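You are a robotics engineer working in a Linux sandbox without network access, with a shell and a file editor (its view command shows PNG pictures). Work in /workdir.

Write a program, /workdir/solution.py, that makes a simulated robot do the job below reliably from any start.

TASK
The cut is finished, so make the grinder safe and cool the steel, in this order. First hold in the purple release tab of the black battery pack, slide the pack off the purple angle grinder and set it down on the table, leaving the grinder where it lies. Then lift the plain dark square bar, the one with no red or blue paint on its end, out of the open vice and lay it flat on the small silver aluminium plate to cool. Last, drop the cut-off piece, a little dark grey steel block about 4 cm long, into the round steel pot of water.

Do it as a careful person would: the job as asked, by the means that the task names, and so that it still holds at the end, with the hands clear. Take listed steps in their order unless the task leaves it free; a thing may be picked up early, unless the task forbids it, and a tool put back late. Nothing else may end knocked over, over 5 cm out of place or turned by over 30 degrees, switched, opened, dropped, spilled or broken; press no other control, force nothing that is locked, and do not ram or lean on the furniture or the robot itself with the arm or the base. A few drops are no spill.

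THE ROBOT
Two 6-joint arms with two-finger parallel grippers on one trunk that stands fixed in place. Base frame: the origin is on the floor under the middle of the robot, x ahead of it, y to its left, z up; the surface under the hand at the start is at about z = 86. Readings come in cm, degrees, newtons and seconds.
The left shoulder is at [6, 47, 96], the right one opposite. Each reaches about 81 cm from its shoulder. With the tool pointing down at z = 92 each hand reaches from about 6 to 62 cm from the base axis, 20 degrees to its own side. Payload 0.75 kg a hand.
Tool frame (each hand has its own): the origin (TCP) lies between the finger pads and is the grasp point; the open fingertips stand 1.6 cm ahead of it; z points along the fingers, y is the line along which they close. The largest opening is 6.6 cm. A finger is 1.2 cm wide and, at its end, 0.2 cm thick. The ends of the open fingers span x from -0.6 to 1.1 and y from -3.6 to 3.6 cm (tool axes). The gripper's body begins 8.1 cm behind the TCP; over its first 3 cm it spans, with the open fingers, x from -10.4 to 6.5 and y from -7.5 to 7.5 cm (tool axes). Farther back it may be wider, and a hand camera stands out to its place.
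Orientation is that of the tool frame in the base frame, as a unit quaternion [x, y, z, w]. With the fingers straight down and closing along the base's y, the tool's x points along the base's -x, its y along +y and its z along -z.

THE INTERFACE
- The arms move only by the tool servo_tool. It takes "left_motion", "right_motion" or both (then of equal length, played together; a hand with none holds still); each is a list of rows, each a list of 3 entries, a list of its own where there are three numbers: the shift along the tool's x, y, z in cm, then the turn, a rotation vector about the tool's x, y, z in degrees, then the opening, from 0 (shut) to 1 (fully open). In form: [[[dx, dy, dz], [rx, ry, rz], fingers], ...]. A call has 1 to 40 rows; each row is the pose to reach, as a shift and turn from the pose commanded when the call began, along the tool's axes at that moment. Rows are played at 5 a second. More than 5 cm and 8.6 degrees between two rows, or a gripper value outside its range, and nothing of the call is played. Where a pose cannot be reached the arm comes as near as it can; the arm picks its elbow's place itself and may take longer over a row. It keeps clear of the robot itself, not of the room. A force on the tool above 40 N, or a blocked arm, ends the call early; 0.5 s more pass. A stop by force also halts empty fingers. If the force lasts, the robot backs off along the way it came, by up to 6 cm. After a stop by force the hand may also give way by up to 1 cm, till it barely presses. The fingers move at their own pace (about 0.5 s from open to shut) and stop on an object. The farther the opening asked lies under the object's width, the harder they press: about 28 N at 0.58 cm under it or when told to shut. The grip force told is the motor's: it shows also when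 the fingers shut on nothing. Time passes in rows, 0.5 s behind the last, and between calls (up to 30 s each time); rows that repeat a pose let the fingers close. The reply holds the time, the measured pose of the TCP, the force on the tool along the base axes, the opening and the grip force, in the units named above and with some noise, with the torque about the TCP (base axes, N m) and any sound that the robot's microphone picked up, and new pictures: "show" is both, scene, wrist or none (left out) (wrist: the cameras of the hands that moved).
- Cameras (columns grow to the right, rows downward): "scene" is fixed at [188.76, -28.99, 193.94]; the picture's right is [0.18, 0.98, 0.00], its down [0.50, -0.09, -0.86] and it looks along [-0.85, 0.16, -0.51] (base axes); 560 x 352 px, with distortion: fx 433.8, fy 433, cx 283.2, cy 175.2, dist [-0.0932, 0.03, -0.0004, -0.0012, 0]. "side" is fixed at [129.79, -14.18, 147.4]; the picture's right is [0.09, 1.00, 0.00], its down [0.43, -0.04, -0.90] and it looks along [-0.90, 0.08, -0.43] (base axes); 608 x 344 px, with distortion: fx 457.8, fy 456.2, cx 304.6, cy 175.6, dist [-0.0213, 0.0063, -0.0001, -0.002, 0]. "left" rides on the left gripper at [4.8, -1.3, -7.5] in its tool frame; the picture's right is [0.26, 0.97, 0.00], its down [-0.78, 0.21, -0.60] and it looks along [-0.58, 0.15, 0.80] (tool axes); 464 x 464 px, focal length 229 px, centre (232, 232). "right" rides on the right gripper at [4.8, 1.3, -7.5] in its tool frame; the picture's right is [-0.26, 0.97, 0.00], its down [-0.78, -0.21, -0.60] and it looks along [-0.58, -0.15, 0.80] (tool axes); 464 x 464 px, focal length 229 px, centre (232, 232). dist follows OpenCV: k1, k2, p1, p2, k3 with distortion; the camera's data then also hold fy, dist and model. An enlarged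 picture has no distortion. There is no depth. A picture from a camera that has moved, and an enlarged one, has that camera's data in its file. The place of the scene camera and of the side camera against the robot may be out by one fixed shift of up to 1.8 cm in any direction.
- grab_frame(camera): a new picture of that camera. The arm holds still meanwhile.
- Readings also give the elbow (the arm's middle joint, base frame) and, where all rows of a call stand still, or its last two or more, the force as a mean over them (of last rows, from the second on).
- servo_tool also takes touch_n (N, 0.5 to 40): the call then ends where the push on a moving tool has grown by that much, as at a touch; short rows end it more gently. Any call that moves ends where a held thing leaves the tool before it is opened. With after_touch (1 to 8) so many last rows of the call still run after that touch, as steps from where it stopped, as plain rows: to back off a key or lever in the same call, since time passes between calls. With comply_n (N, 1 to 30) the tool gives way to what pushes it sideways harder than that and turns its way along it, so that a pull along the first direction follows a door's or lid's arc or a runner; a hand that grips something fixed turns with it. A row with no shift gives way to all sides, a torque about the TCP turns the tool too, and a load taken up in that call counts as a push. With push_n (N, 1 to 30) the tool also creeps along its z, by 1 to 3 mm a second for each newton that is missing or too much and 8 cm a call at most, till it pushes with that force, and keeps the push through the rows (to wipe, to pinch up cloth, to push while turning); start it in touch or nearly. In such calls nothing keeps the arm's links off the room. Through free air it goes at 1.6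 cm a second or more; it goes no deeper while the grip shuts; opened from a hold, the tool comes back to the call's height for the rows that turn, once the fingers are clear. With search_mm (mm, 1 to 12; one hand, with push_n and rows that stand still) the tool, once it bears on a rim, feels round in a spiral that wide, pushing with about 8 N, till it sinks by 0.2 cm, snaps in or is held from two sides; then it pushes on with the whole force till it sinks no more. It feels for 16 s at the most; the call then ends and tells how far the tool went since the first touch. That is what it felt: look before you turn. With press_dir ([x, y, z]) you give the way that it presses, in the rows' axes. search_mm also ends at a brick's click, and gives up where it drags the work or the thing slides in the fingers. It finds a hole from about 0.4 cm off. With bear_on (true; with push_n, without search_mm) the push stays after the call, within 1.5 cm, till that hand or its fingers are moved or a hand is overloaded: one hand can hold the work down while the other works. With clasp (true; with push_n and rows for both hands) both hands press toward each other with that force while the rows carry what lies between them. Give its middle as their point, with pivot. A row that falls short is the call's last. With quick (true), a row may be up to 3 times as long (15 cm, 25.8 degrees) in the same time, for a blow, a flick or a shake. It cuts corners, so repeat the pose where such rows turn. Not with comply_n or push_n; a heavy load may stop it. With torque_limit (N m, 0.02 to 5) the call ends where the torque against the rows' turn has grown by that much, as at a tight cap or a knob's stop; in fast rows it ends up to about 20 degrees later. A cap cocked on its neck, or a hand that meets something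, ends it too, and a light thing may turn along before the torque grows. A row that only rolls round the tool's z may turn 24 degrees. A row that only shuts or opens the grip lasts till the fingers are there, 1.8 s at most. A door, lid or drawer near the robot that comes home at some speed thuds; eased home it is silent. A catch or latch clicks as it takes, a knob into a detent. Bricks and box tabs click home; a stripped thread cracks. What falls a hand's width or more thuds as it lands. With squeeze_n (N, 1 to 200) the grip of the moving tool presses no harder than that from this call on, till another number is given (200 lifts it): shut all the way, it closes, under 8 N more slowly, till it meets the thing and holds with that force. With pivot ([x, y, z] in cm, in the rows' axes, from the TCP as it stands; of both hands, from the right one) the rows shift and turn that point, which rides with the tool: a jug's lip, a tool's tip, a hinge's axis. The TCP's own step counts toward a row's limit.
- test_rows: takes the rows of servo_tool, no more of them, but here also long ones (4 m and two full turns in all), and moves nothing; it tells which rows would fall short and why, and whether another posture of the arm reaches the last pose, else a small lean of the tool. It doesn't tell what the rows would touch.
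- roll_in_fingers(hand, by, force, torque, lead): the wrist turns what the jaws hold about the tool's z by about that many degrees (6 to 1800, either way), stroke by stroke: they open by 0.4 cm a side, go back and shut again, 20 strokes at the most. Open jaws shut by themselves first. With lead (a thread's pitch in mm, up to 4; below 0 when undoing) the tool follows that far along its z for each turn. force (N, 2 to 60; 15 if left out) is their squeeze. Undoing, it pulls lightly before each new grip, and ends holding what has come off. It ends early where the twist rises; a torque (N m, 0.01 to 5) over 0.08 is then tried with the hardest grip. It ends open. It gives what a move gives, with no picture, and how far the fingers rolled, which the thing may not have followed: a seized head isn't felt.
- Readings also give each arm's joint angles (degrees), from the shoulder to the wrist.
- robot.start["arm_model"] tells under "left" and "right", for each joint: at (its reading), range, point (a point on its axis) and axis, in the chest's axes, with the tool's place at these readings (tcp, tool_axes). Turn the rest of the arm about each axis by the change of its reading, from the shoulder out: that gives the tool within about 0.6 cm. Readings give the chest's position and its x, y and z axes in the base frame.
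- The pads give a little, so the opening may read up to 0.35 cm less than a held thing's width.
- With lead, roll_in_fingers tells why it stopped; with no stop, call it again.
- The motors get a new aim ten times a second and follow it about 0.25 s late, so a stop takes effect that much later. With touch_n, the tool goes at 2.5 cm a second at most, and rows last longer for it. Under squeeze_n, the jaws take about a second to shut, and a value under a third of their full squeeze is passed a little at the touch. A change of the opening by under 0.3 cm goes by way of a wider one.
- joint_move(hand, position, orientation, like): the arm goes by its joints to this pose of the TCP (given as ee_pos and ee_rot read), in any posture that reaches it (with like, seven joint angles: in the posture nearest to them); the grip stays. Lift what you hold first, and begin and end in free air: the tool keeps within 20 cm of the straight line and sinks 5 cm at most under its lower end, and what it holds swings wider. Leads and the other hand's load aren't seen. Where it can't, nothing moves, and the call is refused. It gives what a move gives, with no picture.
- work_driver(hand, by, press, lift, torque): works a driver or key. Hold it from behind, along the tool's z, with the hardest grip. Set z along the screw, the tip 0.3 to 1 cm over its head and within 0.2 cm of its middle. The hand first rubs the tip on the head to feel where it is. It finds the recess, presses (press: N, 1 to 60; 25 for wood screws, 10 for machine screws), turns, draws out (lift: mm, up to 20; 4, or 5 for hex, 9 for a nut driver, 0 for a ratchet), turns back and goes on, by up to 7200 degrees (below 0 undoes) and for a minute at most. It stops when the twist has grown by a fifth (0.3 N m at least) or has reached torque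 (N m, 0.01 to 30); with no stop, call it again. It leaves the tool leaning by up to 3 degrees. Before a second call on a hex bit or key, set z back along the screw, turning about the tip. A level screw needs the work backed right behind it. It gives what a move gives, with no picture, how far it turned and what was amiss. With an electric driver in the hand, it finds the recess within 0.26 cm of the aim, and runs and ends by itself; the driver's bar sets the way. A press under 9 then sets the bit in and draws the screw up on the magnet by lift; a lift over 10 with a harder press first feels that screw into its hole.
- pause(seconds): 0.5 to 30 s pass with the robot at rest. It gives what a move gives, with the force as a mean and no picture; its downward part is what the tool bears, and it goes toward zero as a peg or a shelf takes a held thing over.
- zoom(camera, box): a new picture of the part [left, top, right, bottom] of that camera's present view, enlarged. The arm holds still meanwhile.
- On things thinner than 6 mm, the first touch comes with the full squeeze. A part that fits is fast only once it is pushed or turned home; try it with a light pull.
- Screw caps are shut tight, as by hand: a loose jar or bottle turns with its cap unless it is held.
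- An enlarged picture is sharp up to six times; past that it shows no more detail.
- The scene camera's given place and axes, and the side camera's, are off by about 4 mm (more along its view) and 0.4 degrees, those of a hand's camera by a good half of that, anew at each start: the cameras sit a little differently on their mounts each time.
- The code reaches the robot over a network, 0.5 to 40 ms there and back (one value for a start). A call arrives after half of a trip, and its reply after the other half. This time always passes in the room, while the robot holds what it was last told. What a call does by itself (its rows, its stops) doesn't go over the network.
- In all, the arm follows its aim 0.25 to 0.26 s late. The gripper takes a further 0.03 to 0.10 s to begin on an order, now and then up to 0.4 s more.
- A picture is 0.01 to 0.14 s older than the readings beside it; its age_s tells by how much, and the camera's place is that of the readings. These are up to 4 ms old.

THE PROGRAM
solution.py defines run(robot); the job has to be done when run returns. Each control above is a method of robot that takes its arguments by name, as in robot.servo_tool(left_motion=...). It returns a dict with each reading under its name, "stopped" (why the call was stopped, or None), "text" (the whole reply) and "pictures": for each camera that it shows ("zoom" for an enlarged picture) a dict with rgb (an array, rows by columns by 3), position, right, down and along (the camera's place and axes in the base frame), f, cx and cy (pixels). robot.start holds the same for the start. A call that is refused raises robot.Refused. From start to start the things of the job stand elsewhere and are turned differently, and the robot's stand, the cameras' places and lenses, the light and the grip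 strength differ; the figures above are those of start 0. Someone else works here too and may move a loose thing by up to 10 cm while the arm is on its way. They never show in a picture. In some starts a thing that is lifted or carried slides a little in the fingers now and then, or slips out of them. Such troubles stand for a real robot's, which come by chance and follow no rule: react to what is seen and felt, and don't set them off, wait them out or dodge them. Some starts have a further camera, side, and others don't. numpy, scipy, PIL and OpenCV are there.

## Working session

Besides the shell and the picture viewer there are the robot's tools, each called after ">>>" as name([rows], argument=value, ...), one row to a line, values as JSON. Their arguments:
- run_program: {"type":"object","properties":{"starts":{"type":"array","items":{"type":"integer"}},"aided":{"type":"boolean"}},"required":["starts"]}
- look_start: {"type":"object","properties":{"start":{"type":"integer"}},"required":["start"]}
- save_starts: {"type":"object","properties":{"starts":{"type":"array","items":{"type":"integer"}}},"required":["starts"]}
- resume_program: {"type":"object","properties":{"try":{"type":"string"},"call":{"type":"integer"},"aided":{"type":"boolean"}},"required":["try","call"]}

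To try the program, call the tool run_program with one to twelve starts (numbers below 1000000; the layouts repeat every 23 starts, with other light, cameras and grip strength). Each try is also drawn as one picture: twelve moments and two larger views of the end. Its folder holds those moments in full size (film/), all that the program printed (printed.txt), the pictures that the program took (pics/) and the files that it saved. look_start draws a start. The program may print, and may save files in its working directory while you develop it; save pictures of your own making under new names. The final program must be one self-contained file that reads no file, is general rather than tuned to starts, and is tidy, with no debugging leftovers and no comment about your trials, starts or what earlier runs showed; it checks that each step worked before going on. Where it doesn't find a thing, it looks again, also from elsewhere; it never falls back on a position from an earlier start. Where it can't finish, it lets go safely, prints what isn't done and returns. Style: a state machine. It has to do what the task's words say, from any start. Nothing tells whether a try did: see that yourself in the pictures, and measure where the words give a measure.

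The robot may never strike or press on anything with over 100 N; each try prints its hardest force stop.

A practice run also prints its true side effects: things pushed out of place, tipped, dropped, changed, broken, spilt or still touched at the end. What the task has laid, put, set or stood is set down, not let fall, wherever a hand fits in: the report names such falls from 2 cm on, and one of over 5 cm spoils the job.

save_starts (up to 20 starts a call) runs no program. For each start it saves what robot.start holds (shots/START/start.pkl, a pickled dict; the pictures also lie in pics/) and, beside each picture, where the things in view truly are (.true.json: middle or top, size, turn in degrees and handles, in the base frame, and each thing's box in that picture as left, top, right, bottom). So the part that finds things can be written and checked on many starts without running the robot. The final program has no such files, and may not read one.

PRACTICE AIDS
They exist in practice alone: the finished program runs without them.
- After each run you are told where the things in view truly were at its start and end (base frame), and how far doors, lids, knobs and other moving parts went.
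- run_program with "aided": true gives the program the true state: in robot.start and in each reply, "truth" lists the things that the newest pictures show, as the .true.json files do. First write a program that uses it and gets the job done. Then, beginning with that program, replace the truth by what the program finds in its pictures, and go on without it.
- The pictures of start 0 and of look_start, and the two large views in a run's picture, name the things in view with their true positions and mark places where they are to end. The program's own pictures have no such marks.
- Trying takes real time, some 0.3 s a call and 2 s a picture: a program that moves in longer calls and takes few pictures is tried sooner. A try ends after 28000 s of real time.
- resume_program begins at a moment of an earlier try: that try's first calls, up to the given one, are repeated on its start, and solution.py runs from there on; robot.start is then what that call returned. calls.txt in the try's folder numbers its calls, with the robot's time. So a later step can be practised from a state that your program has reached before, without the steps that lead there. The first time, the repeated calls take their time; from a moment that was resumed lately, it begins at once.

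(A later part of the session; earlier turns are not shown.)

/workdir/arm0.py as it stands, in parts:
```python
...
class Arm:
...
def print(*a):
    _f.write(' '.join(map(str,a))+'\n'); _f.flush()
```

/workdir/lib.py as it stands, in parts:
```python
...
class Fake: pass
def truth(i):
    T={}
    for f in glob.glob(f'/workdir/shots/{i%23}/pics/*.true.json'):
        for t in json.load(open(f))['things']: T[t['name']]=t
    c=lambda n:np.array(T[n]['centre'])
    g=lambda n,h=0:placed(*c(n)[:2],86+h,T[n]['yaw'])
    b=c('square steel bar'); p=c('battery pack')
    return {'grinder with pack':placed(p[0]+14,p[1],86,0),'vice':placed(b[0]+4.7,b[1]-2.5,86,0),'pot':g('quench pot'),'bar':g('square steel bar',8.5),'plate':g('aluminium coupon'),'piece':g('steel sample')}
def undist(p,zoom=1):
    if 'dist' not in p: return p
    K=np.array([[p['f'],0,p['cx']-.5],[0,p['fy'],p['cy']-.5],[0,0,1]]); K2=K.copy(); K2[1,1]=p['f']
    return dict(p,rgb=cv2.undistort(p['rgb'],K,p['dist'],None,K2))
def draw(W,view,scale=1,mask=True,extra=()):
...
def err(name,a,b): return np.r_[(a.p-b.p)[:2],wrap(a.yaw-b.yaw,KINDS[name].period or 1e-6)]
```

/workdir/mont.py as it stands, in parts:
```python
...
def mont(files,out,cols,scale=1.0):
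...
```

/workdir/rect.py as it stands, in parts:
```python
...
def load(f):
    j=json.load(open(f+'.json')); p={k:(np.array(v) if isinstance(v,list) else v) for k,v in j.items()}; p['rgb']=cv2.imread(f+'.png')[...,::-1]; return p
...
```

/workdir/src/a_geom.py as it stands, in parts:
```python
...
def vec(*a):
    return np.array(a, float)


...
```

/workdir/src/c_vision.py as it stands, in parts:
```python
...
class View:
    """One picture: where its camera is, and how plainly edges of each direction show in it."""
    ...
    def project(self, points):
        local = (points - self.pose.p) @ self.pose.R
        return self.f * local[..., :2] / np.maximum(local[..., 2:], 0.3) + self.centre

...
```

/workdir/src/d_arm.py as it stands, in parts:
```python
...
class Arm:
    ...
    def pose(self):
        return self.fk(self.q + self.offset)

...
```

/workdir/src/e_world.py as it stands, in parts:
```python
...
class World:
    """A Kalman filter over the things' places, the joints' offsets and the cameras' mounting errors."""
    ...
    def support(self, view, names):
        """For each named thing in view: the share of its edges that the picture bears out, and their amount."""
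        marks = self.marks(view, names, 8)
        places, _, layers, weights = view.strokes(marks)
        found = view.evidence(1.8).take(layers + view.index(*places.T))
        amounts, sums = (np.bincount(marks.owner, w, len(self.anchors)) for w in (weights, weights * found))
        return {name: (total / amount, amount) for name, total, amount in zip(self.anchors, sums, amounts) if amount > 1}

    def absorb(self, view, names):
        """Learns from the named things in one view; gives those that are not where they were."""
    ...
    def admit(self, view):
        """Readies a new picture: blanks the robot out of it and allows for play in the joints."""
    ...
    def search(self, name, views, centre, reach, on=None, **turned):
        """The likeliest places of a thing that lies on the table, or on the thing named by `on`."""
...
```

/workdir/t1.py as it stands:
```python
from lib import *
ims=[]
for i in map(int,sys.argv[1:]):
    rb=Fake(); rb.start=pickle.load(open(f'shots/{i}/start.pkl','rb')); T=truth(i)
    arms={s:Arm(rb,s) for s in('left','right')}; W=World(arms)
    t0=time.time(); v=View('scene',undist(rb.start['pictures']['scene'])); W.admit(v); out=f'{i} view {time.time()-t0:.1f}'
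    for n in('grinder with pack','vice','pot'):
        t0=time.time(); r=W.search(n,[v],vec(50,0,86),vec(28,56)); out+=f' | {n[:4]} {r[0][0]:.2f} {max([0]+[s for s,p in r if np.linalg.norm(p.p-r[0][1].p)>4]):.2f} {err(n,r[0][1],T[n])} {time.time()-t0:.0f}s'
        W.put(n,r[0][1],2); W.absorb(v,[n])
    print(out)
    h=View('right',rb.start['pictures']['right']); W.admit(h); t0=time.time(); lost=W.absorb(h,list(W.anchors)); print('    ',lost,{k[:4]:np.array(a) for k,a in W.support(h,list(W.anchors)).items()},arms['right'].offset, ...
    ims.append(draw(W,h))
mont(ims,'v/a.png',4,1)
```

```bash
cd /workdir && cat arm0.py e10.py showlog.py mont.py; ls runs; ls runs/015*; ls shots/0 shots/0/pics
```

```text
ARMS={}
class Arm:
    PLAY = vec(0.3, 1.9, 0.75, 0.4, 0.4, 0.3)
    SAG = vec(0.0, 1.1, 0.35, 0.0, 0.0, 0.0)

    def __init__(self, robot, side):
        self.robot, self.side = robot, side
        model = robot.start["arm_model"][side]
        chest = Pose(robot.start["chest position"], np.array(robot.start["chest axes"]).T)
        self.used = [i for i, (lo, hi) in enumerate(model["range"]) if hi > lo]
        self.home = np.array(model["at"])[self.used]
        self.limits = np.array(model["range"])[self.used]
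        self.points = chest(model["point"])[self.used]
        self.axes = unit(np.array(model["axis"])[self.used] @ chest.R.T)
        self.tool = chest @ Pose(model["tcp"], Rotation.from_matrix(np.array(model["tool_axes"]).T).as_matrix())
        self.wrist = (~self.tool)(self.points[4])
        self.offset = np.zeros(6)
        self.play = np.zeros(6)
        self.opening = 1.0
        self.read(robot.start); ARMS[side]=self

    def read(self, reply):
        self.reply=reply
        self.q = np.array(reply[self.side + "_joint angles"])[self.used]
        self.width = reply[self.side + "_gripper_width"]

    def links(self, q):
        frames = [Pose()]
        for axis, point, turn in zip(self.axes, self.points, q - self.home):
            R = rot(axis * turn)
            frames.append(frames[-1] @ Pose(point - R @ point, R))
        return frames

    def fk(self, q):
        return self.links(q)[-1] @ self.tool

    @property
    def pose(self):
        return self.fk(self.q + self.offset)

    def ik(self, pose):
        """Joint readings that put the tool truly at `pose`, elbow up; None beyond reach."""
        a, (_, shoulder, elbow, _, wrist, _) = self.axes, self.points
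        aim = pose(self.wrist) - shoulder
        upper, fore = elbow - shoulder, wrist - elbow
        cos = (aim @ aim - upper @ upper - fore @ fore) / (2 * np.linalg.norm(upper) * np.linalg.norm(fore))
        if abs(cos) > 0.985:
            return None
        d = np.zeros(6)
        d[0] = angle_about(a[0], np.cross(a[1], Z), aim)
        d[2] = np.degrees(np.arccos(cos)) - angle_about(a[2], upper, fore)
        d[1] = angle_about(a[1], upper + rot(a[2] * d[2]) @ fore, rot(-a[0] * d[0]) @ aim)
        rest = (rot(a[0] * d[0]) @ rot(a[1] * d[1]) @ rot(a[2] * d[2])).T @ pose.R @ self.tool.R.T
        roll = rest @ a[5]
        d[3] = angle_about(a[3], a[5], roll)
        d[4] = angle_about(a[4], a[5], rot(-a[3] * d[3]) @ roll)
        d[5] = angle_about(a[5], a[4], (rot(a[3] * d[3]) @ rot(a[4] * d[4])).T @ rest @ a[4])
        q = wrap(self.home + d - self.offset)
        return q if np.all((q > self.limits[:, 0] + 3) & (q < self.limits[:, 1] - 3)) else None

    def follow(self, path, hold=2, **options):
        before, start = self.q, self.fk(self.q - self.SAG + self.play)
        rows, play = [], self.play
        for previous, q in zip([self.q] + path, path):
            play = np.clip(play + 10 * (q - previous), -self.PLAY / 2, self.PLAY / 2)
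            step = ~start @ self.fk(q - self.SAG + play)
            rows.append([step.p.tolist(), rotvec(step.R).tolist(), self.opening])
        reply = self.robot.servo_tool(**{self.side + "_motion": rows + rows[-1:] * hold}, **options)
        self.read(reply)
        self.play = np.clip(play + path[-1] - self.q, -self.PLAY / 2, self.PLAY / 2)
        return reply

    def line(self, goal, step=2.0, **options):
        now = self.pose
        shift, turn = goal.p - now.p, rotvec(goal.R @ now.R.T)
        n = int(max(np.linalg.norm(shift) / step, np.linalg.norm(turn) / 5)) + 1
        path = [self.ik(now.moved(shift * k / n, turn * k / n)) for k in range(1, n + 1)]
        assert all(q is not None for q in path), 'unreachable'
        r=self.follow(path, **options)
        self.tell('line',goal); return r

    def swing(self,goal):
        q=self.ik(goal); assert q is not None
        while True:
            d=q-self.q; n=int(max(abs(d)/vec(2,2,3,4,4,5)))+1
            self.follow([self.q+d*k/n for k in range(1,min(n,20)+1)])
            if n<=20: break
        self.tell('swing',goal)
    def settle(self,goal,tol=.12,n=3):
        for i in range(n):
            if np.linalg.norm(self.pose.p-goal.p)<tol: break
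            self.line(goal)
    def grip(self,o,**kw):
        self.opening=o; self.follow([self.q],hold=4,**kw); self.tell('grip',self.pose)
    def tell(self,tag,goal):
        r=self.reply; s=self.side
        print(tag,s,goal.p,'err',self.pose.p-goal.p,rotvec(self.pose.R@goal.R.T),'F',r[s+'_contact_force'],'w',self.width,r[s+'_grip_force'],r['stopped'],[k+':'+str(v) for k,v in r.items() if not k.startswith(('left','right','chest')) and k not in('stopped','text','clock','pictures','truth')])
import pickle
np.set_printoptions(precision=2,suppress=True,linewidth=200)
LOG=[]
def shot(robot,cam,tag='',box=None):
    o=robot.grab_frame(camera=cam) if box is None else robot.zoom(camera=cam,box=[int(b) for b in box])
    p=list(o['pictures'].values())[0]; LOG.append(dict(tag=tag,pic=p,read=o,**{k:a.q for k,a in ARMS.items()})); pickle.dump(LOG,open('log.pkl','wb'))
    return o
def zat(robot,cam,P,h,tag=''):
    p=robot.start['pictures'][cam]; d=np.array(P)-p['position']; z=d@p['along']; c=vec(p['cx'],p['cy'])+p['f']*vec(d@p['right'],d@p['down'])/z; r=h*.5*p['f']/z
    H,W=p['rgb'].shape[:2]; return shot(robot,cam,tag,[max(0,c[0]-r),max(0,c[1]-r*.6),min(W,c[0]+r),min(H,c[1]+r*.6)])
def tr(o,*names):
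    for t in o.get('truth',[]):
        if any(n in t['name'] for n in names): print('    ',t['name'],t['centre'],t.get('yaw'),t.get('tilt'),t.get('now'))

def state(robot,R,tag):
    o=robot.grab_frame(camera='right'); T={t['name']:t for t in o['truth']}
    b=T['battery pack']; g=T.get('angle grinder',dict(centre=0,foot_top_z=0)); p=R.pose
    print('  ##',tag,'tcp',p.p,rotvec(p.R@(rot(90*Z)@DOWN).T),'F',R.reply['right_contact_force'],'pack',b['centre'],b['yaw'],b['tilt'],'gr',g['centre'],g['foot_top_z'],'tab',T.get('battery release tab',{}).get('now'))
    return b

_f=open('out.txt','w')
def print(*a):
    _f.write(' '.join(map(str,a))+'\n'); _f.flush()
def run(robot):
    L=Arm(robot,'left'); L.offset=vec(1.97,.01,.36,-4.25,-1.23,-5.44)
    Rm=rot(-40*X)@rot(-90*Z)@DOWN
    print(Rm)
    G=Pose([47.6,-10+7.0,95.1+.6],Rm); U=G@Pose((0,0,-5))
    L.opening=.6
    L.swing(Pose([45,12,110],Rm)); L.line(U); L.settle(U); shot(robot,'left','l'); L.line(G,step=.7); L.settle(G,.15,2); shot(robot,'left','l')
    L.grip(0); tr(zat(robot,'side',G.p,30,'z'),'square')
    L.line(G.moved((0.3,.5,2.5)),step=.4); tr(zat(robot,'side',G.p,30,'z'),'square'); shot(robot,'left','l')
    L.line(G.moved((0,10,7)),step=1.5); tr(zat(robot,'side',L.pose.p,40,'z'),'square')
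    robot.pause(seconds=10); tr(zat(robot,'scene',L.pose.p,40,'z'),'square')
    T=Pose([39.6,24,87.0],rot(-46*Z))@~Pose([47.6,-7.5,95.1])@G
    L.swing(T.moved((0,0,10))); L.line(T.moved((0,0,4))); tr(zat(robot,'side',T.p,40,'z'),'square');  shot(robot,'left','l')
    for dz in(1,.5,0,-.5):
        L.line(T.moved((0,0,dz)),step=.4); tr(zat(robot,'side',T.p,30,'z2'),'square')
    L.grip(.5); L.line(L.pose.moved((0,0,6))); tr(shot(robot,'left','l'),'square')
    L.line(L.pose.moved((0,0,12)))
    Rm=rot(-49*Z)@DOWN
    G=Pose([34.1,8,87.9],Rm); U=G.moved((0,0,6))
    L.swing(G.moved((0,0,20))); shot(robot,'left','l'); L.line(U); L.settle(U); shot(robot,'left','l'); L.line(G,step=.7); L.grip(0); L.line(G.moved((0,0,20)));  tr(shot(robot,'left','l'),'sample')
    D=Pose([33,-10,98],rot(-60*Z)@rot(-25*Y)@DOWN)
    L.swing(D.moved((0,2,8))); shot(robot,'left','l'); L.line(D); shot(robot,'left','l'); L.grip(.5); shot(robot,'left','l'); L.line(D.moved((0,2,8))); L.grip(1); tr(shot(robot,'left','l'),'sample')
import sys,pickle,cv2,numpy as np
from mont import mont
L=pickle.load(open(sys.argv[1]+'/log.pkl','rb'))
tags=sys.argv[2].split(',')
ims=[]
for i,e in enumerate(L):
    if e['tag'] in tags or str(i) in tags:
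        im=np.ascontiguousarray(e['pic']['rgb'][...,::-1]); cv2.putText(im,f"{i} {e['tag']}",(5,18),0,.6,(0,255,255),2); ims.append(im)
mont(ims,'v/a.png',int(sys.argv[3]),float(sys.argv[4]) if len(sys.argv)>4 else 1)
import sys,cv2,numpy as np
def mont(files,out,cols,scale=1.0):
    ims=[cv2.imread(f) if isinstance(f,str) else f for f in files]
    h=max(i.shape[0] for i in ims); w=max(i.shape[1] for i in ims)
    rows=(len(ims)+cols-1)//cols
    M=np.zeros((rows*h,cols*w,3),np.uint8)
    for k,i in enumerate(ims):
        M[k//cols*h:k//cols*h+i.shape[0],k%cols*w:k%cols*w+i.shape[1]]=i
    if scale!=1: M=cv2.resize(M,None,fx=scale,fy=scale,interpolation=cv2.INTER_CUBIC if scale>1 else cv2.INTER_AREA)
    cv2.imwrite(out,M)
if __name__=='__main__':
    mont(sys.argv[4:],sys.argv[1],int(sys.argv[2]),float(sys.argv[3]))
003_start11
004_start0
005_start0
006_start2
007_start0
008_start0
009_start0
010_start20
011_start0
012_start20
013_start0
014_start0
015_start0
calls.txt
film
film.png
log.pkl
out.txt
pics
printed.txt
solution.py
shots/0:
pics
start.pkl

shots/0/pics:
000_left.json
000_left.png
000_left.true.json
000_right.json
000_right.png
000_right.true.json
000_scene.json
000_scene.png
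000_scene.true.json
000_side.json
000_side.png
000_side.true.json
```

View /workdir/start0/pics/000_side.png

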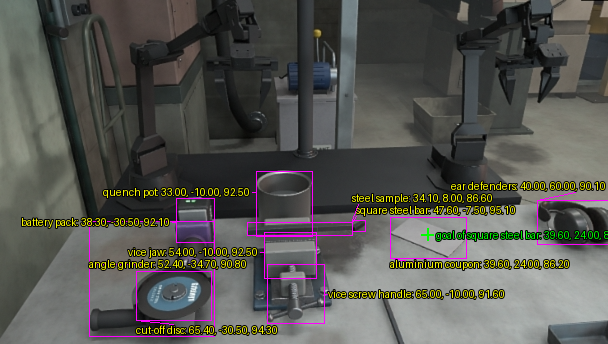

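```bash
cd /workdir && cat fingers.py | head -50; python - <<'E'
import pickle
L=pickle.load(open('runs/015_start0/log.pkl','rb'))
for i,e in enumerate(L): print(i,e['tag'],e['pic']['rgb'].shape,e['read'].keys() if i==0 else '')
print(L[0]['pic'].keys())
print(L[0]['read']['text'][:1500])
E
python t1.py 0 1 2 3
```

```text
from dev import *
out=[]
for h in('left','right'):
    A=np.array([pickle.load(open(f'shots/{i}/start.pkl','rb'))['pictures'][h]['rgb'] for i in range(23)]).mean(3)
    m=np.percentile(A,85,axis=0); im=cv2.cvtColor(np.uint8(np.clip(m*1.5,0,255)),cv2.COLOR_GRAY2BGR)
    for x in range(0,464,50):
        cv2.putText(im,str(x),(x,10),0,.3,(0,255,255)); cv2.putText(im,str(x),(0,x),0,.3,(0,255,255))
        for y in range(0,464,50): cv2.circle(im,(x,y),1,(0,0,255),-1)
    out.append(im)
mont(out,'v/a.png',2,1.3)
0 l (464, 464, 3) dict_keys(['stopped', 'text', 'taken', 'truth', 'pictures'])
1 l (464, 464, 3) 
2 z (346, 608, 3) 
3 z (346, 608, 3) 
4 l (464, 464, 3) 
5 z (346, 608, 3) 
6 z (350, 560, 3) 
7 z (346, 608, 3) 
8 l (464, 464, 3) 
9 z2 (346, 608, 3) 
10 z2 (346, 608, 3) 
11 z2 (346, 608, 3) 
12 z2 (346, 608, 3) 
13 l (464, 464, 3) 
14 l (464, 464, 3) 
15 l (464, 464, 3) 
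16 l (464, 464, 3) 
17 l (464, 464, 3) 
18 l (464, 464, 3) 
19 l (464, 464, 3) 
20 l (464, 464, 3) 
dict_keys(['position', 'right', 'down', 'along', 'f', 'cx', 'cy', 'age_s', 'rgb'])
taken
0 view 0.6 | grin 0.51 0.40 [-1.47 -0.73  0.  ] 3s | vice 0.48 0.36 [-1.82 -1.5  -1.07] 3s | pot 0.68 0.31 [-2.32 -1.8   0.  ] 0s
     ['grinder with pack'] {'grin': array([ 0.1 , 95.09]), 'vice': array([ 0.66, 75.5 ]), 'pot': array([ 0.93, 65.47])} [ 1.09 -0.12 -0.01 -1.92  0.39 -2.64] 0.88 1.1s
1 view 0.2 | grin 0.58 0.40 [-2.02  0.29  0.  ] 6s | vice 0.55 0.40 [-1.72  0.58  0.  ] 6s | pot 0.77 0.33 [-1.92  0.4   0.  ] 0s
     [] {'grin': array([ 0.77, 96.04]), 'vice': array([ 0.64, 68.12]), 'pot': array([ 0.88, 50.46])} [ 0.13 -0.17 -0.04  1.15 -0.56 -2.99] 0.61 0.6s
2 view 0.2 | grin 0.60 0.35 [0.2  0.54 0.  ] 6s | vice 0.58 0.38 [0.9 0.5 0. ] 6s | pot 0.83 0.29 [0.96 0.56 0.  ] 0s
     [] {'grin': array([ 0.75, 74.13]), 'vice': array([ 0.58, 69.39]), 'pot': array([ 0.82, 57.16])} [-0.88 -0.08 -0.09  1.55 -0.46  0.37] 0.61 0.6s
3 view 0.2 | grin 0.64 0.44 [-0.45 -0.56 -0.9 ] 6s | vice 0.56 0.37 [ 0.2  -0.72 -1.07] 6s | pot 0.73 0.38 [ 0.28 -0.56  0.  ] 0s
     [] {'grin': array([ 0.75, 96.11]), 'vice': array([ 0.54, 51.17]), 'pot': array([ 0.78, 45.43])} [-0.01 -0.32 -0.06  0.46 -2.26  2.94] 0.62 0.5s
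```

```bash
cd /workdir && cat > t2.py <<'E'
from lib import *
i=int(sys.argv[1])
rb=Fake(); rb.start=pickle.load(open(f'shots/{i}/start.pkl','rb')); T=truth(i)
arms={s:Arm(rb,s) for s in('left','right')}; W=World(arms)
v=View('scene',undist(rb.start['pictures']['scene'])); W.admit(v)
for n in('grinder with pack','vice','pot'):
    r=W.search(n,[v],vec(50,0,86),vec(28,56)); print(n,err(n,r[0][1],T[n]))
    W.put(n,r[0][1],2); print(W.absorb(v,[n]),err(n,W[n],T[n]),W.support(v,[n]),np.sqrt(np.diag(W.P))[W.slots[n]])
a=draw(W,v,2)
h=View('right',rb.start['pictures']['right']); W.admit(h); b=draw(W,h,1.5); lost=W.absorb(h,list(W.anchors)); print([err(n,W[n],T[n]) for n in W.anchors])
mont([a[100:700,200:900],b,draw(W,h,1.5)],'v/a.png',3,.8)
E
python t2.py 0
```

```text
grinder with pack [-1.47 -0.73  0.  ]
[] [ -0.05   2.52 -13.58] {'grinder with pack': (np.float64(0.3341809430089496), np.float64(39.775352596809434))} [1.21 1.06 0.85]
vice [-1.82 -1.5  -1.07]
[] [-2.07 -1.49 -0.07] {'vice': (np.float64(0.6332597440043743), np.float64(69.4935182424362))} [1.   0.95 0.98]
pot [-2.32 -1.8   0.  ]
[] [-2.03 -1.88  0.  ] {'pot': (np.float64(0.7047015887994429), np.float64(11.767373426984829))} [ 0.99  0.89 17.63]
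[array([  1.36,   3.48, -13.76]), array([-0.72, -0.64,  0.22]), array([-0.72, -0.85,  0.  ])]
```

View /workdir/v/a.png

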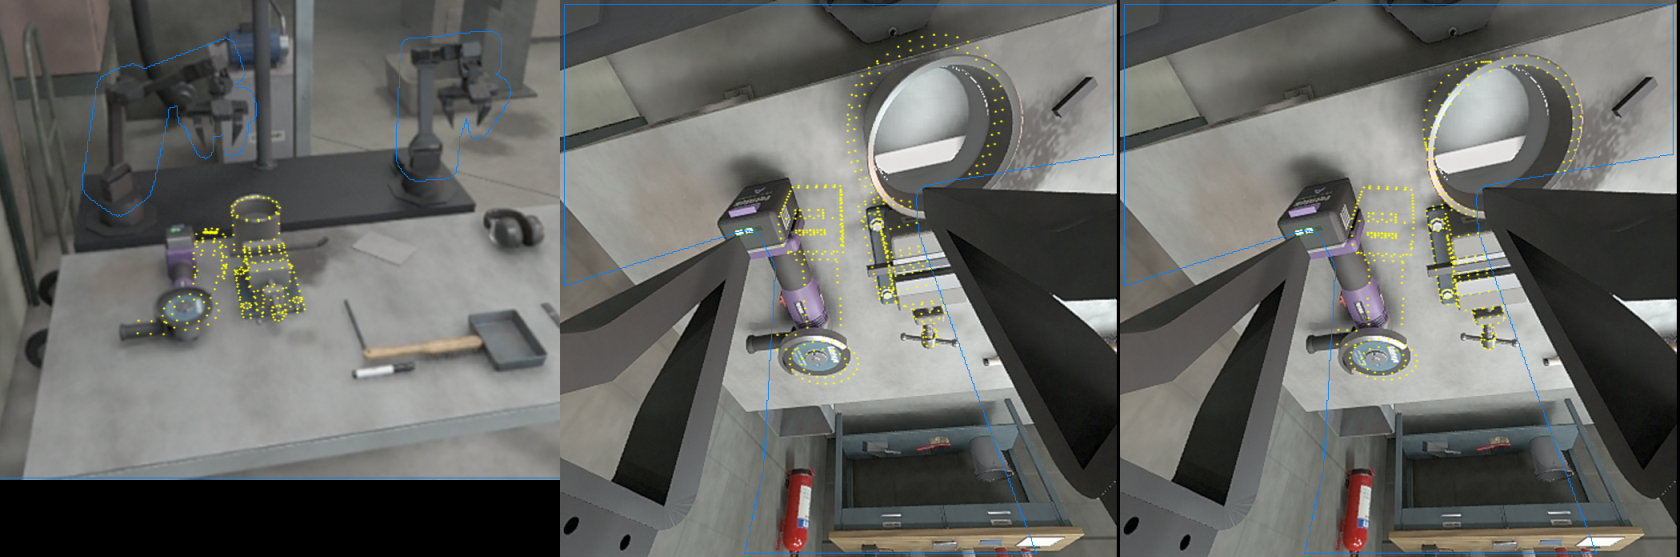

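```bash
cd /workdir && cat e9.py; ls runs/014_start0; cut -c1-230 runs/014_start0/out.txt | head -70
```

```text
def run(robot):
    R=Arm(robot,'right'); R.offset=vec(1.22,-.24,.42,-1.96,-.9,-1.87)
    bat=vec(38.3,-30.5,92.15); yaw=0
    R.swing(Pose(bat+[0,0,12],rot(90*Z)@DOWN))
    def at(x,z,lean): return Pose(bat+[x,0,z],rot(lean*Y)@rot(90*Z)@DOWN)@Pose((0,0,-1.6))
    U=at(-.28,6,0); R.line(U); R.settle(U); R.line(at(-.28,3.7,0),step=.5); state(robot,R,'at')
    G=at(-.2,2.85,12); R.line(G,step=.3); state(robot,R,'lean'); shot(robot,'right','r'); zat(robot,'side',bat+[3,0,3],12,'z')
    D=G.moved((0,0,-.6)); R.line(D,step=.3); state(robot,R,'pressed');  zat(robot,'side',bat+[3,0,3],12,'z')
    R.opening=0; R.line(D); R.line(D); state(robot,R,'shut'); shot(robot,'right','r'); zat(robot,'side',bat+[3,0,3],12,'z')
    C=Pose(bat+[2.7,0,2.27])
    for t in (3,6,9,12):
        g=C.moved((0,0,-.4),t*Y)@~C@G
        r=R.line(g); state(robot,R,t); print(r['right_wrist_torque']); zat(robot,'side',bat+[3,0,3],12,'z')
        if 'pop' in r.get('heard',''): break
    for dz in (1,2,3):
        R.line(G.moved((0,0,dz)),step=.3); state(robot,R,dz)
calls.txt
film
film.png
log.pkl
pics
printed.txt
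solution.pycut: runs/014_start0/out.txt: No such file or directory
```

```bash
cd /workdir && python fingers.py; python - <<'E'
import pickle,json
s=pickle.load(open('shots/0/start.pkl','rb'))
print([k for k in s]); print(s['arm_model']['left'])
T={}
import glob
for f in glob.glob('shots/0/pics/*.true.json'):
    for t in json.load(open(f))['things']: T[t['name']]=t
for k,t in T.items(): print(k,{a:b for a,b in t.items() if a not in('name','box')})
E
```

```text
['stopped', 'text', 'clock', 'left_ee_pos', 'left_ee_rot', 'left_contact_force', 'left_wrist_torque', 'left_gripper_width', 'left_grip_force', 'left_joint angles', 'left_elbow', 'right_ee_pos', 'right_ee_rot', 'right_contact_force', 'right_wrist_torque', 'right_gripper_width', 'right_grip_force', 'right_joint angles', 'right_elbow', 'chest position', 'chest axes', 'pictures', 'arm_model']
{'at': [0.1, -18.33, 0.0, 87.39, -0.07, 111.48, 0.11], 'range': [[-175.0, 175.0], [-104.0, 70.0], [0.0, 0.0], [2.0, 178.0], [-175.0, 175.0], [-105.0, 126.0], [-175.0, 175.0]], 'point': [[6.0, 47.0, -4.81], [6.0, 47.0, 0.0], [6.0, 47.0, 0.0], [2.22, 47.01, 30.35], [20.89, 46.97, 37.5], [30.23, 46.96, 41.07], [30.14, 46.97, 30.6]], 'axis': [[0.0, 0.0, -1.0], [0.0018, 1.0, 0.0], [0.0, 0.0, 0.0], [0.0018, 1.0, 0.0], [-0.9339, 0.0017, -0.3575], [0.0014, 1.0, 0.0011], [0.0094, -0.0011, 1.0]], 'slides': [False, False, False, False, False, False, False], 'tcp': [30.05, 46.98, 21.1], 'tool_axes': [[-1.0, -0.0014, 0.0086], [-0.0014, 1.0, 0.0011], [-0.0086, 0.0011, -1.0]]}
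angle grinder {'centre': [52.4, -34.7, 90.8], 'size': [33.0, 21.0, 9.6], 'yaw': 0.0, 'tilt': 0, 'foot_top_z': [86.0, 95.6]}
square steel bar {'centre': [47.6, -7.5, 95.1], 'size': [22.0, 1.2, 1.2], 'yaw': 90.0, 'tilt': 0, 'foot_top_z': [94.5, 95.7]}
aluminium coupon {'centre': [39.6, 24.0, 86.2], 'size': [15.0, 10.0, 0.4], 'yaw': 44.0, 'tilt': 0, 'foot_top_z': [86.0, 86.4]}
steel sample {'centre': [34.1, 8.0, 86.6], 'size': [4.0, 1.2, 1.2], 'yaw': -49.0, 'tilt': 0, 'foot_top_z': [86.0, 87.2]}
quench pot {'centre': [33.0, -10.0, 92.5], 'size': [13.0, 12.7, 13.0], 'yaw': 90.0, 'tilt': 0, 'foot_top_z': [86.0, 99.0]}
battery release tab {'centre': [35.5, -30.5, 96.2], 'handles': [[35.2, -30.5, 96.5]], 'moves': 'turns', 'axis': [0.0, 1.0, 0.0], 'pivot': [35.6, -30.5, 95.0], 'now': -0.0, 'shut_open': [0.0, 14.0]}
battery pack {'centre': [38.3, -30.5, 92.1], 'size': [5.2, 7.2, 10.5], 'yaw': 0.0, 'tilt': 0, 'foot_top_z': [86.9, 97.4]}
ear defenders {'centre': [40.0, 60.0, 90.1], 'size': [12.6, 19.1, 8.2], 'yaw': 90.0, 'tilt': 0, 'foot_top_z': [86.0, 94.2], 'handles': [[31.0, 60.0, 87.7]]}
vice jaw {'centre': [54.0, -10.0, 92.5], 'moves': 'slides', 'axis': [1.0, 0.0, 0.0], 'now': 3.0, 'shut_open': [0.0, 3.2]}
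cut-off disc {'centre': [65.4, -30.5, 94.3], 'moves': 'turns', 'axis': [0.0, 0.0, 1.0], 'pivot': [65.4, -30.5, 94.4], 'now': 0.0, 'shut_open': [0.0, 360.0]}
vice screw handle {'centre': [65.0, -10.0, 91.6], 'handles': [[68.2, -10.0, 91.6]], 'moves': 'turns', 'axis': [1.0, 0.0, 0.0], 'pivot': [68.2, -10.0, 91.6], 'now': 2700.0, 'shut_open': [0.0, 2880.0]}
```

View /workdir/v/a.png

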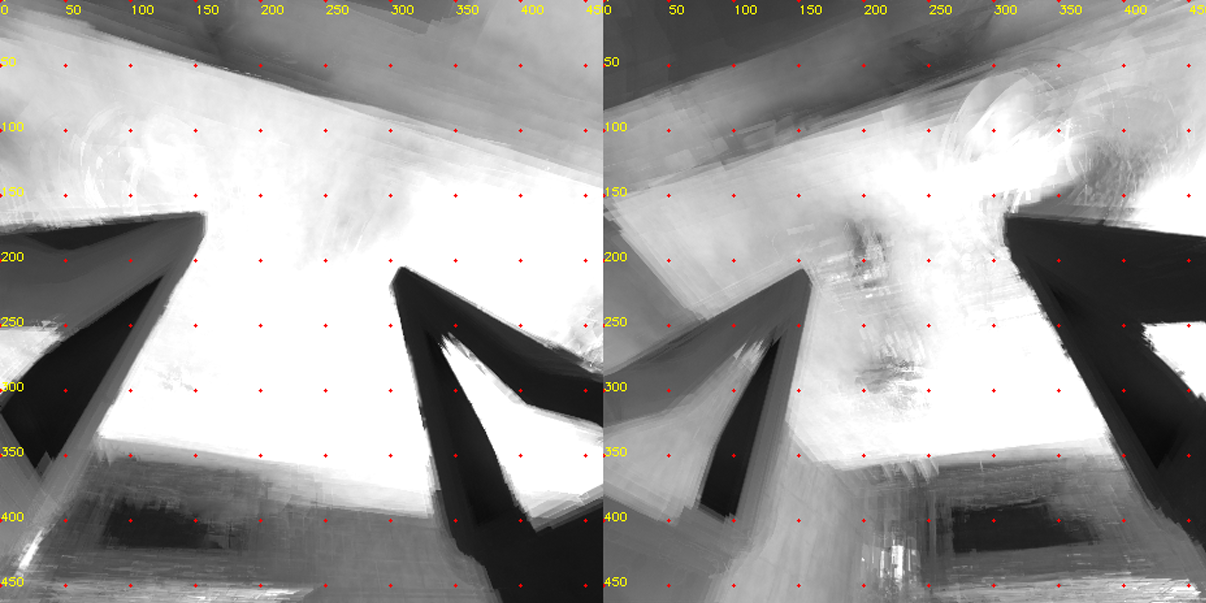

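```bash
cd /workdir && cat runs/014_start0/printed.txt | cut -c1-250 | head -40; cat > t3.py <<'E'
from lib import *
rb=Fake(); rb.start=pickle.load(open(f'shots/0/start.pkl','rb'))
a=Arm(rb,'left'); v=View('left',rb.start['pictures']['left'])
for s in(-1,1):
    for p in [(-.6,0,1.6),(.6,0,1.6),(.6,.25,1.6),(-2,0,-4.6),(-3.1,0,-4.6),(-3.1,2.2,-4.6),(-2,1,-4.6),(-2,2,-4.6),(3.1,0,-4.6),(3.1,2.2,-4.6),(2,0,-4.6),(2.5,0,-4.6),(2.5,.5,-4.6),(3.1,.7,-4.6),(0,2.2,-4.6),(2,-.5,-7)]:
        print(s,p,v.project(a.pose(vec(p[0],s*(3.3+p[1]),p[2]))))
E
python t3.py
```

```text
swing right [ 38.3  -30.5  104.15] err [-0.04  0.19  0.1 ] [-0.08 -0.09 -0.15] F [15.0, 8.8, 7.3] w 6.61 0.0 None []
line right [ 38.02 -30.5   99.75] err [ 0.06 -0.11 -0.04] [0.   0.18 0.03] F [1.8, 0.9, 7.3] w 6.61 0.1 None []
line right [ 38.02 -30.5   99.75] err [ 0.04 -0.13 -0.2 ] [-0.35 -0.    0.11] F [10.4, 4.3, 4.9] w 6.61 0.1 None []
line right [ 38.02 -30.5   99.75] err [-0.05 -0.02  0.03] [0.05 0.09 0.03] F [2.0, 1.2, -4.9] w 6.61 0.1 None []
line right [ 38.02 -30.5   97.45] err [ 0.1   0.05 -0.16] [-0.03 -0.18  0.18] F [2.0, 2.8, 7.0] w 6.61 0.1 None []
  ## at tcp [ 38.12 -30.45  97.29] [-0.03 -0.18  0.18] F [2.0, 2.8, 7.0] pack [38.3, -30.5, 92.1] 0.0 0 gr [52.4, -34.7, 90.8] [86.0, 95.6] tab -0.0
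line right [ 38.43 -30.5   96.57] err [ 0.03 -0.08  0.22] [ 0.07 -0.44  0.06] F [-16.3, -5.0, 2.3] w 6.61 0.1 None []
  ## lean tcp [ 38.46 -30.58  96.79] [ 0.06 11.56  0.07] F [-16.3, -5.0, 2.3] pack [38.3, -30.5, 92.1] 0.0 0 gr [52.4, -34.7, 90.8] [86.0, 95.6] tab 0.4
line right [ 38.43 -30.5   95.97] err [ 0.12 -0.07  0.82] [ 0.31 -0.77 -0.1 ] F [2.9, 0.5, 28.6] w 6.57 0.0 None []
  ## pressed tcp [ 38.56 -30.57  96.78] [ 0.32 11.23 -0.07] F [2.9, 0.5, 28.6] pack [38.3, -30.5, 92.1] 0.0 0 gr [52.4, -34.7, 90.8] [86.0, 95.6] tab 1.1
line right [ 38.43 -30.5   95.97] err [ 0.06 -0.03  0.67] [ 0.31 -0.77 -0.03] F [1.3, -2.8, 36.6] w 5.53 27.7 None ['heard:click']
line right [ 38.43 -30.5   95.97] err [0.06 0.04 0.73] [ 0.35 -0.95 -0.13] F [0.3, 0.2, 2.2] w 5.53 27.9 stopped in row 3 (right hand): the force on the tool passed its limit at 44 N (the readings are from after the stop); the commanded pose is now t
  ## shut tcp [ 38.49 -30.46  96.69] [ 0.36 11.05 -0.09] F [0.3, 0.2, 2.2] pack [38.4, -30.5, 92.1] 0.0 0 gr [52.5, -34.7, 90.8] [86.0, 95.6] tab 14.0
line right [ 38.55 -30.5   96.3 ] err [0.07 0.   0.53] [ 0.46 -0.63  0.04] F [-16.5, -4.6, -4.0] w 5.56 27.8 None ['heard:pop', 'stops so far:1, the hardest at 44 N']
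  ## 3 tcp [ 38.62 -30.5   96.82] [ 0.45 14.37  0.1 ] F [-16.5, -4.6, -4.0] pack [38.3, -30.5, 92.3] 0.0 3 gr [52.5, -34.7, 90.8] [86.0, 95.6] tab 14.0
[-0.01, -0.63, -0.05]
line right [ 38.43 -30.5   97.57] err [ 0.16 -0.02 -0.47] [-0.4   0.66  0.12] F [19.2, 6.9, -3.8] w 5.56 28.3 None ['stops so far:1, the hardest at 44 N']
  ## 1 tcp [ 38.59 -30.52  97.09] [-0.41 12.66  0.08] F [19.2, 6.9, -3.8] pack [38.4, -30.6, 92.5] 0.0 1 gr [52.5, -34.7, 90.8] [86.0, 95.6] tab 14.0
line right [ 38.43 -30.5   98.57] err [-0.04 -0.07 -0.07] [-0.12  0.16 -0.16] F [-0.4, -0.2, -16.0] w 5.54 28.5 None ['stops so far:1, the hardest at 44 N']
  ## 2 tcp [ 38.39 -30.57  98.5 ] [-0.1  12.16 -0.17] F [-0.4, -0.2, -16.0] pack [38.2, -30.5, 94.0] 0.0 1 gr [52.5, -34.7, 90.8] [86.0, 95.6] tab 14.0
line right [ 38.43 -30.5   99.57] err [ 0.   -0.05 -0.03] [-0.15  0.17 -0.29] F [0.1, -0.7, -16.3] w 5.54 27.9 None ['stops so far:1, the hardest at 44 N']
  ## 3 tcp [ 38.44 -30.55  99.53] [-0.12 12.17 -0.31] F [0.1, -0.7, -16.3] pack [38.2, -30.5, 95.0] 0.0 1 gr [52.5, -34.7, 90.8] [86.0, 95.6] tab 14.0
-1 (-0.6, 0, 1.6) [157.52 192.32]
-1 (0.6, 0, 1.6) [159.54 166.86]
-1 (0.6, 0.25, 1.6) [153.36 165.34]
-1 (-2, 0, -4.6) [ 91.65 349.1 ]
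-1 (-3.1, 0, -4.6) [ 95.37 367.35]
-1 (-3.1, 2.2, -4.6) [ 10.22 358.03]
-1 (-2, 1, -4.6) [ 49.83 344.06]
-1 (-2, 2, -4.6) [  5.74 338.74]
-1 (3.1, 0, -4.6) [ 53.85 163.37]
-1 (3.1, 2.2, -4.6) [-151.12  115.84]
-1 (2, 0, -4.6) [ 67.19 228.92]
-1 (2.5, 0, -4.6) [ 61.76 202.22]
-1 (2.5, 0.5, -4.6) [ 23.99 194.32]
-1 (3.1, 0.7, -4.6) [ -6.21 149.45]
-1 (0, 2.2, -4.6) [-38.   285.65]
-1 (2, -0.5, -7) [-41.39 423.17]
1 (-0.6, 0, 1.6) [295.46 223.87]
1 (0.6, 0, 1.6) [306.46 202.96]
1 (0.6, 0.25, 1.6) [311.47 204.19]
1 (-2, 0, -4.6) [321.72 376.86]
1 (-3.1, 0, -4.6) [305.66 390.36]
1 (-3.1, 2.2, -4.6) [363.89 396.73]
1 (-2, 1, -4.6) [350.89 380.38]
1 (-2, 2, -4.6) [378.84 383.75]
1 (3.1, 0, -4.6) [462.82 258.22]
1 (3.1, 2.2, -4.6) [557.02 280.06]
1 (2, 0, -4.6) [417.22 296.56]
1 (2.5, 0, -4.6) [436.3  280.52]
1 (2.5, 0.5, -4.6) [457.73 285.  ]
1 (3.1, 0.7, -4.6) [494.46 265.55]
1 (0, 2.2, -4.6) [432.23 355.45]
1 (2, -0.5, -7) [515.93 461.26]
```

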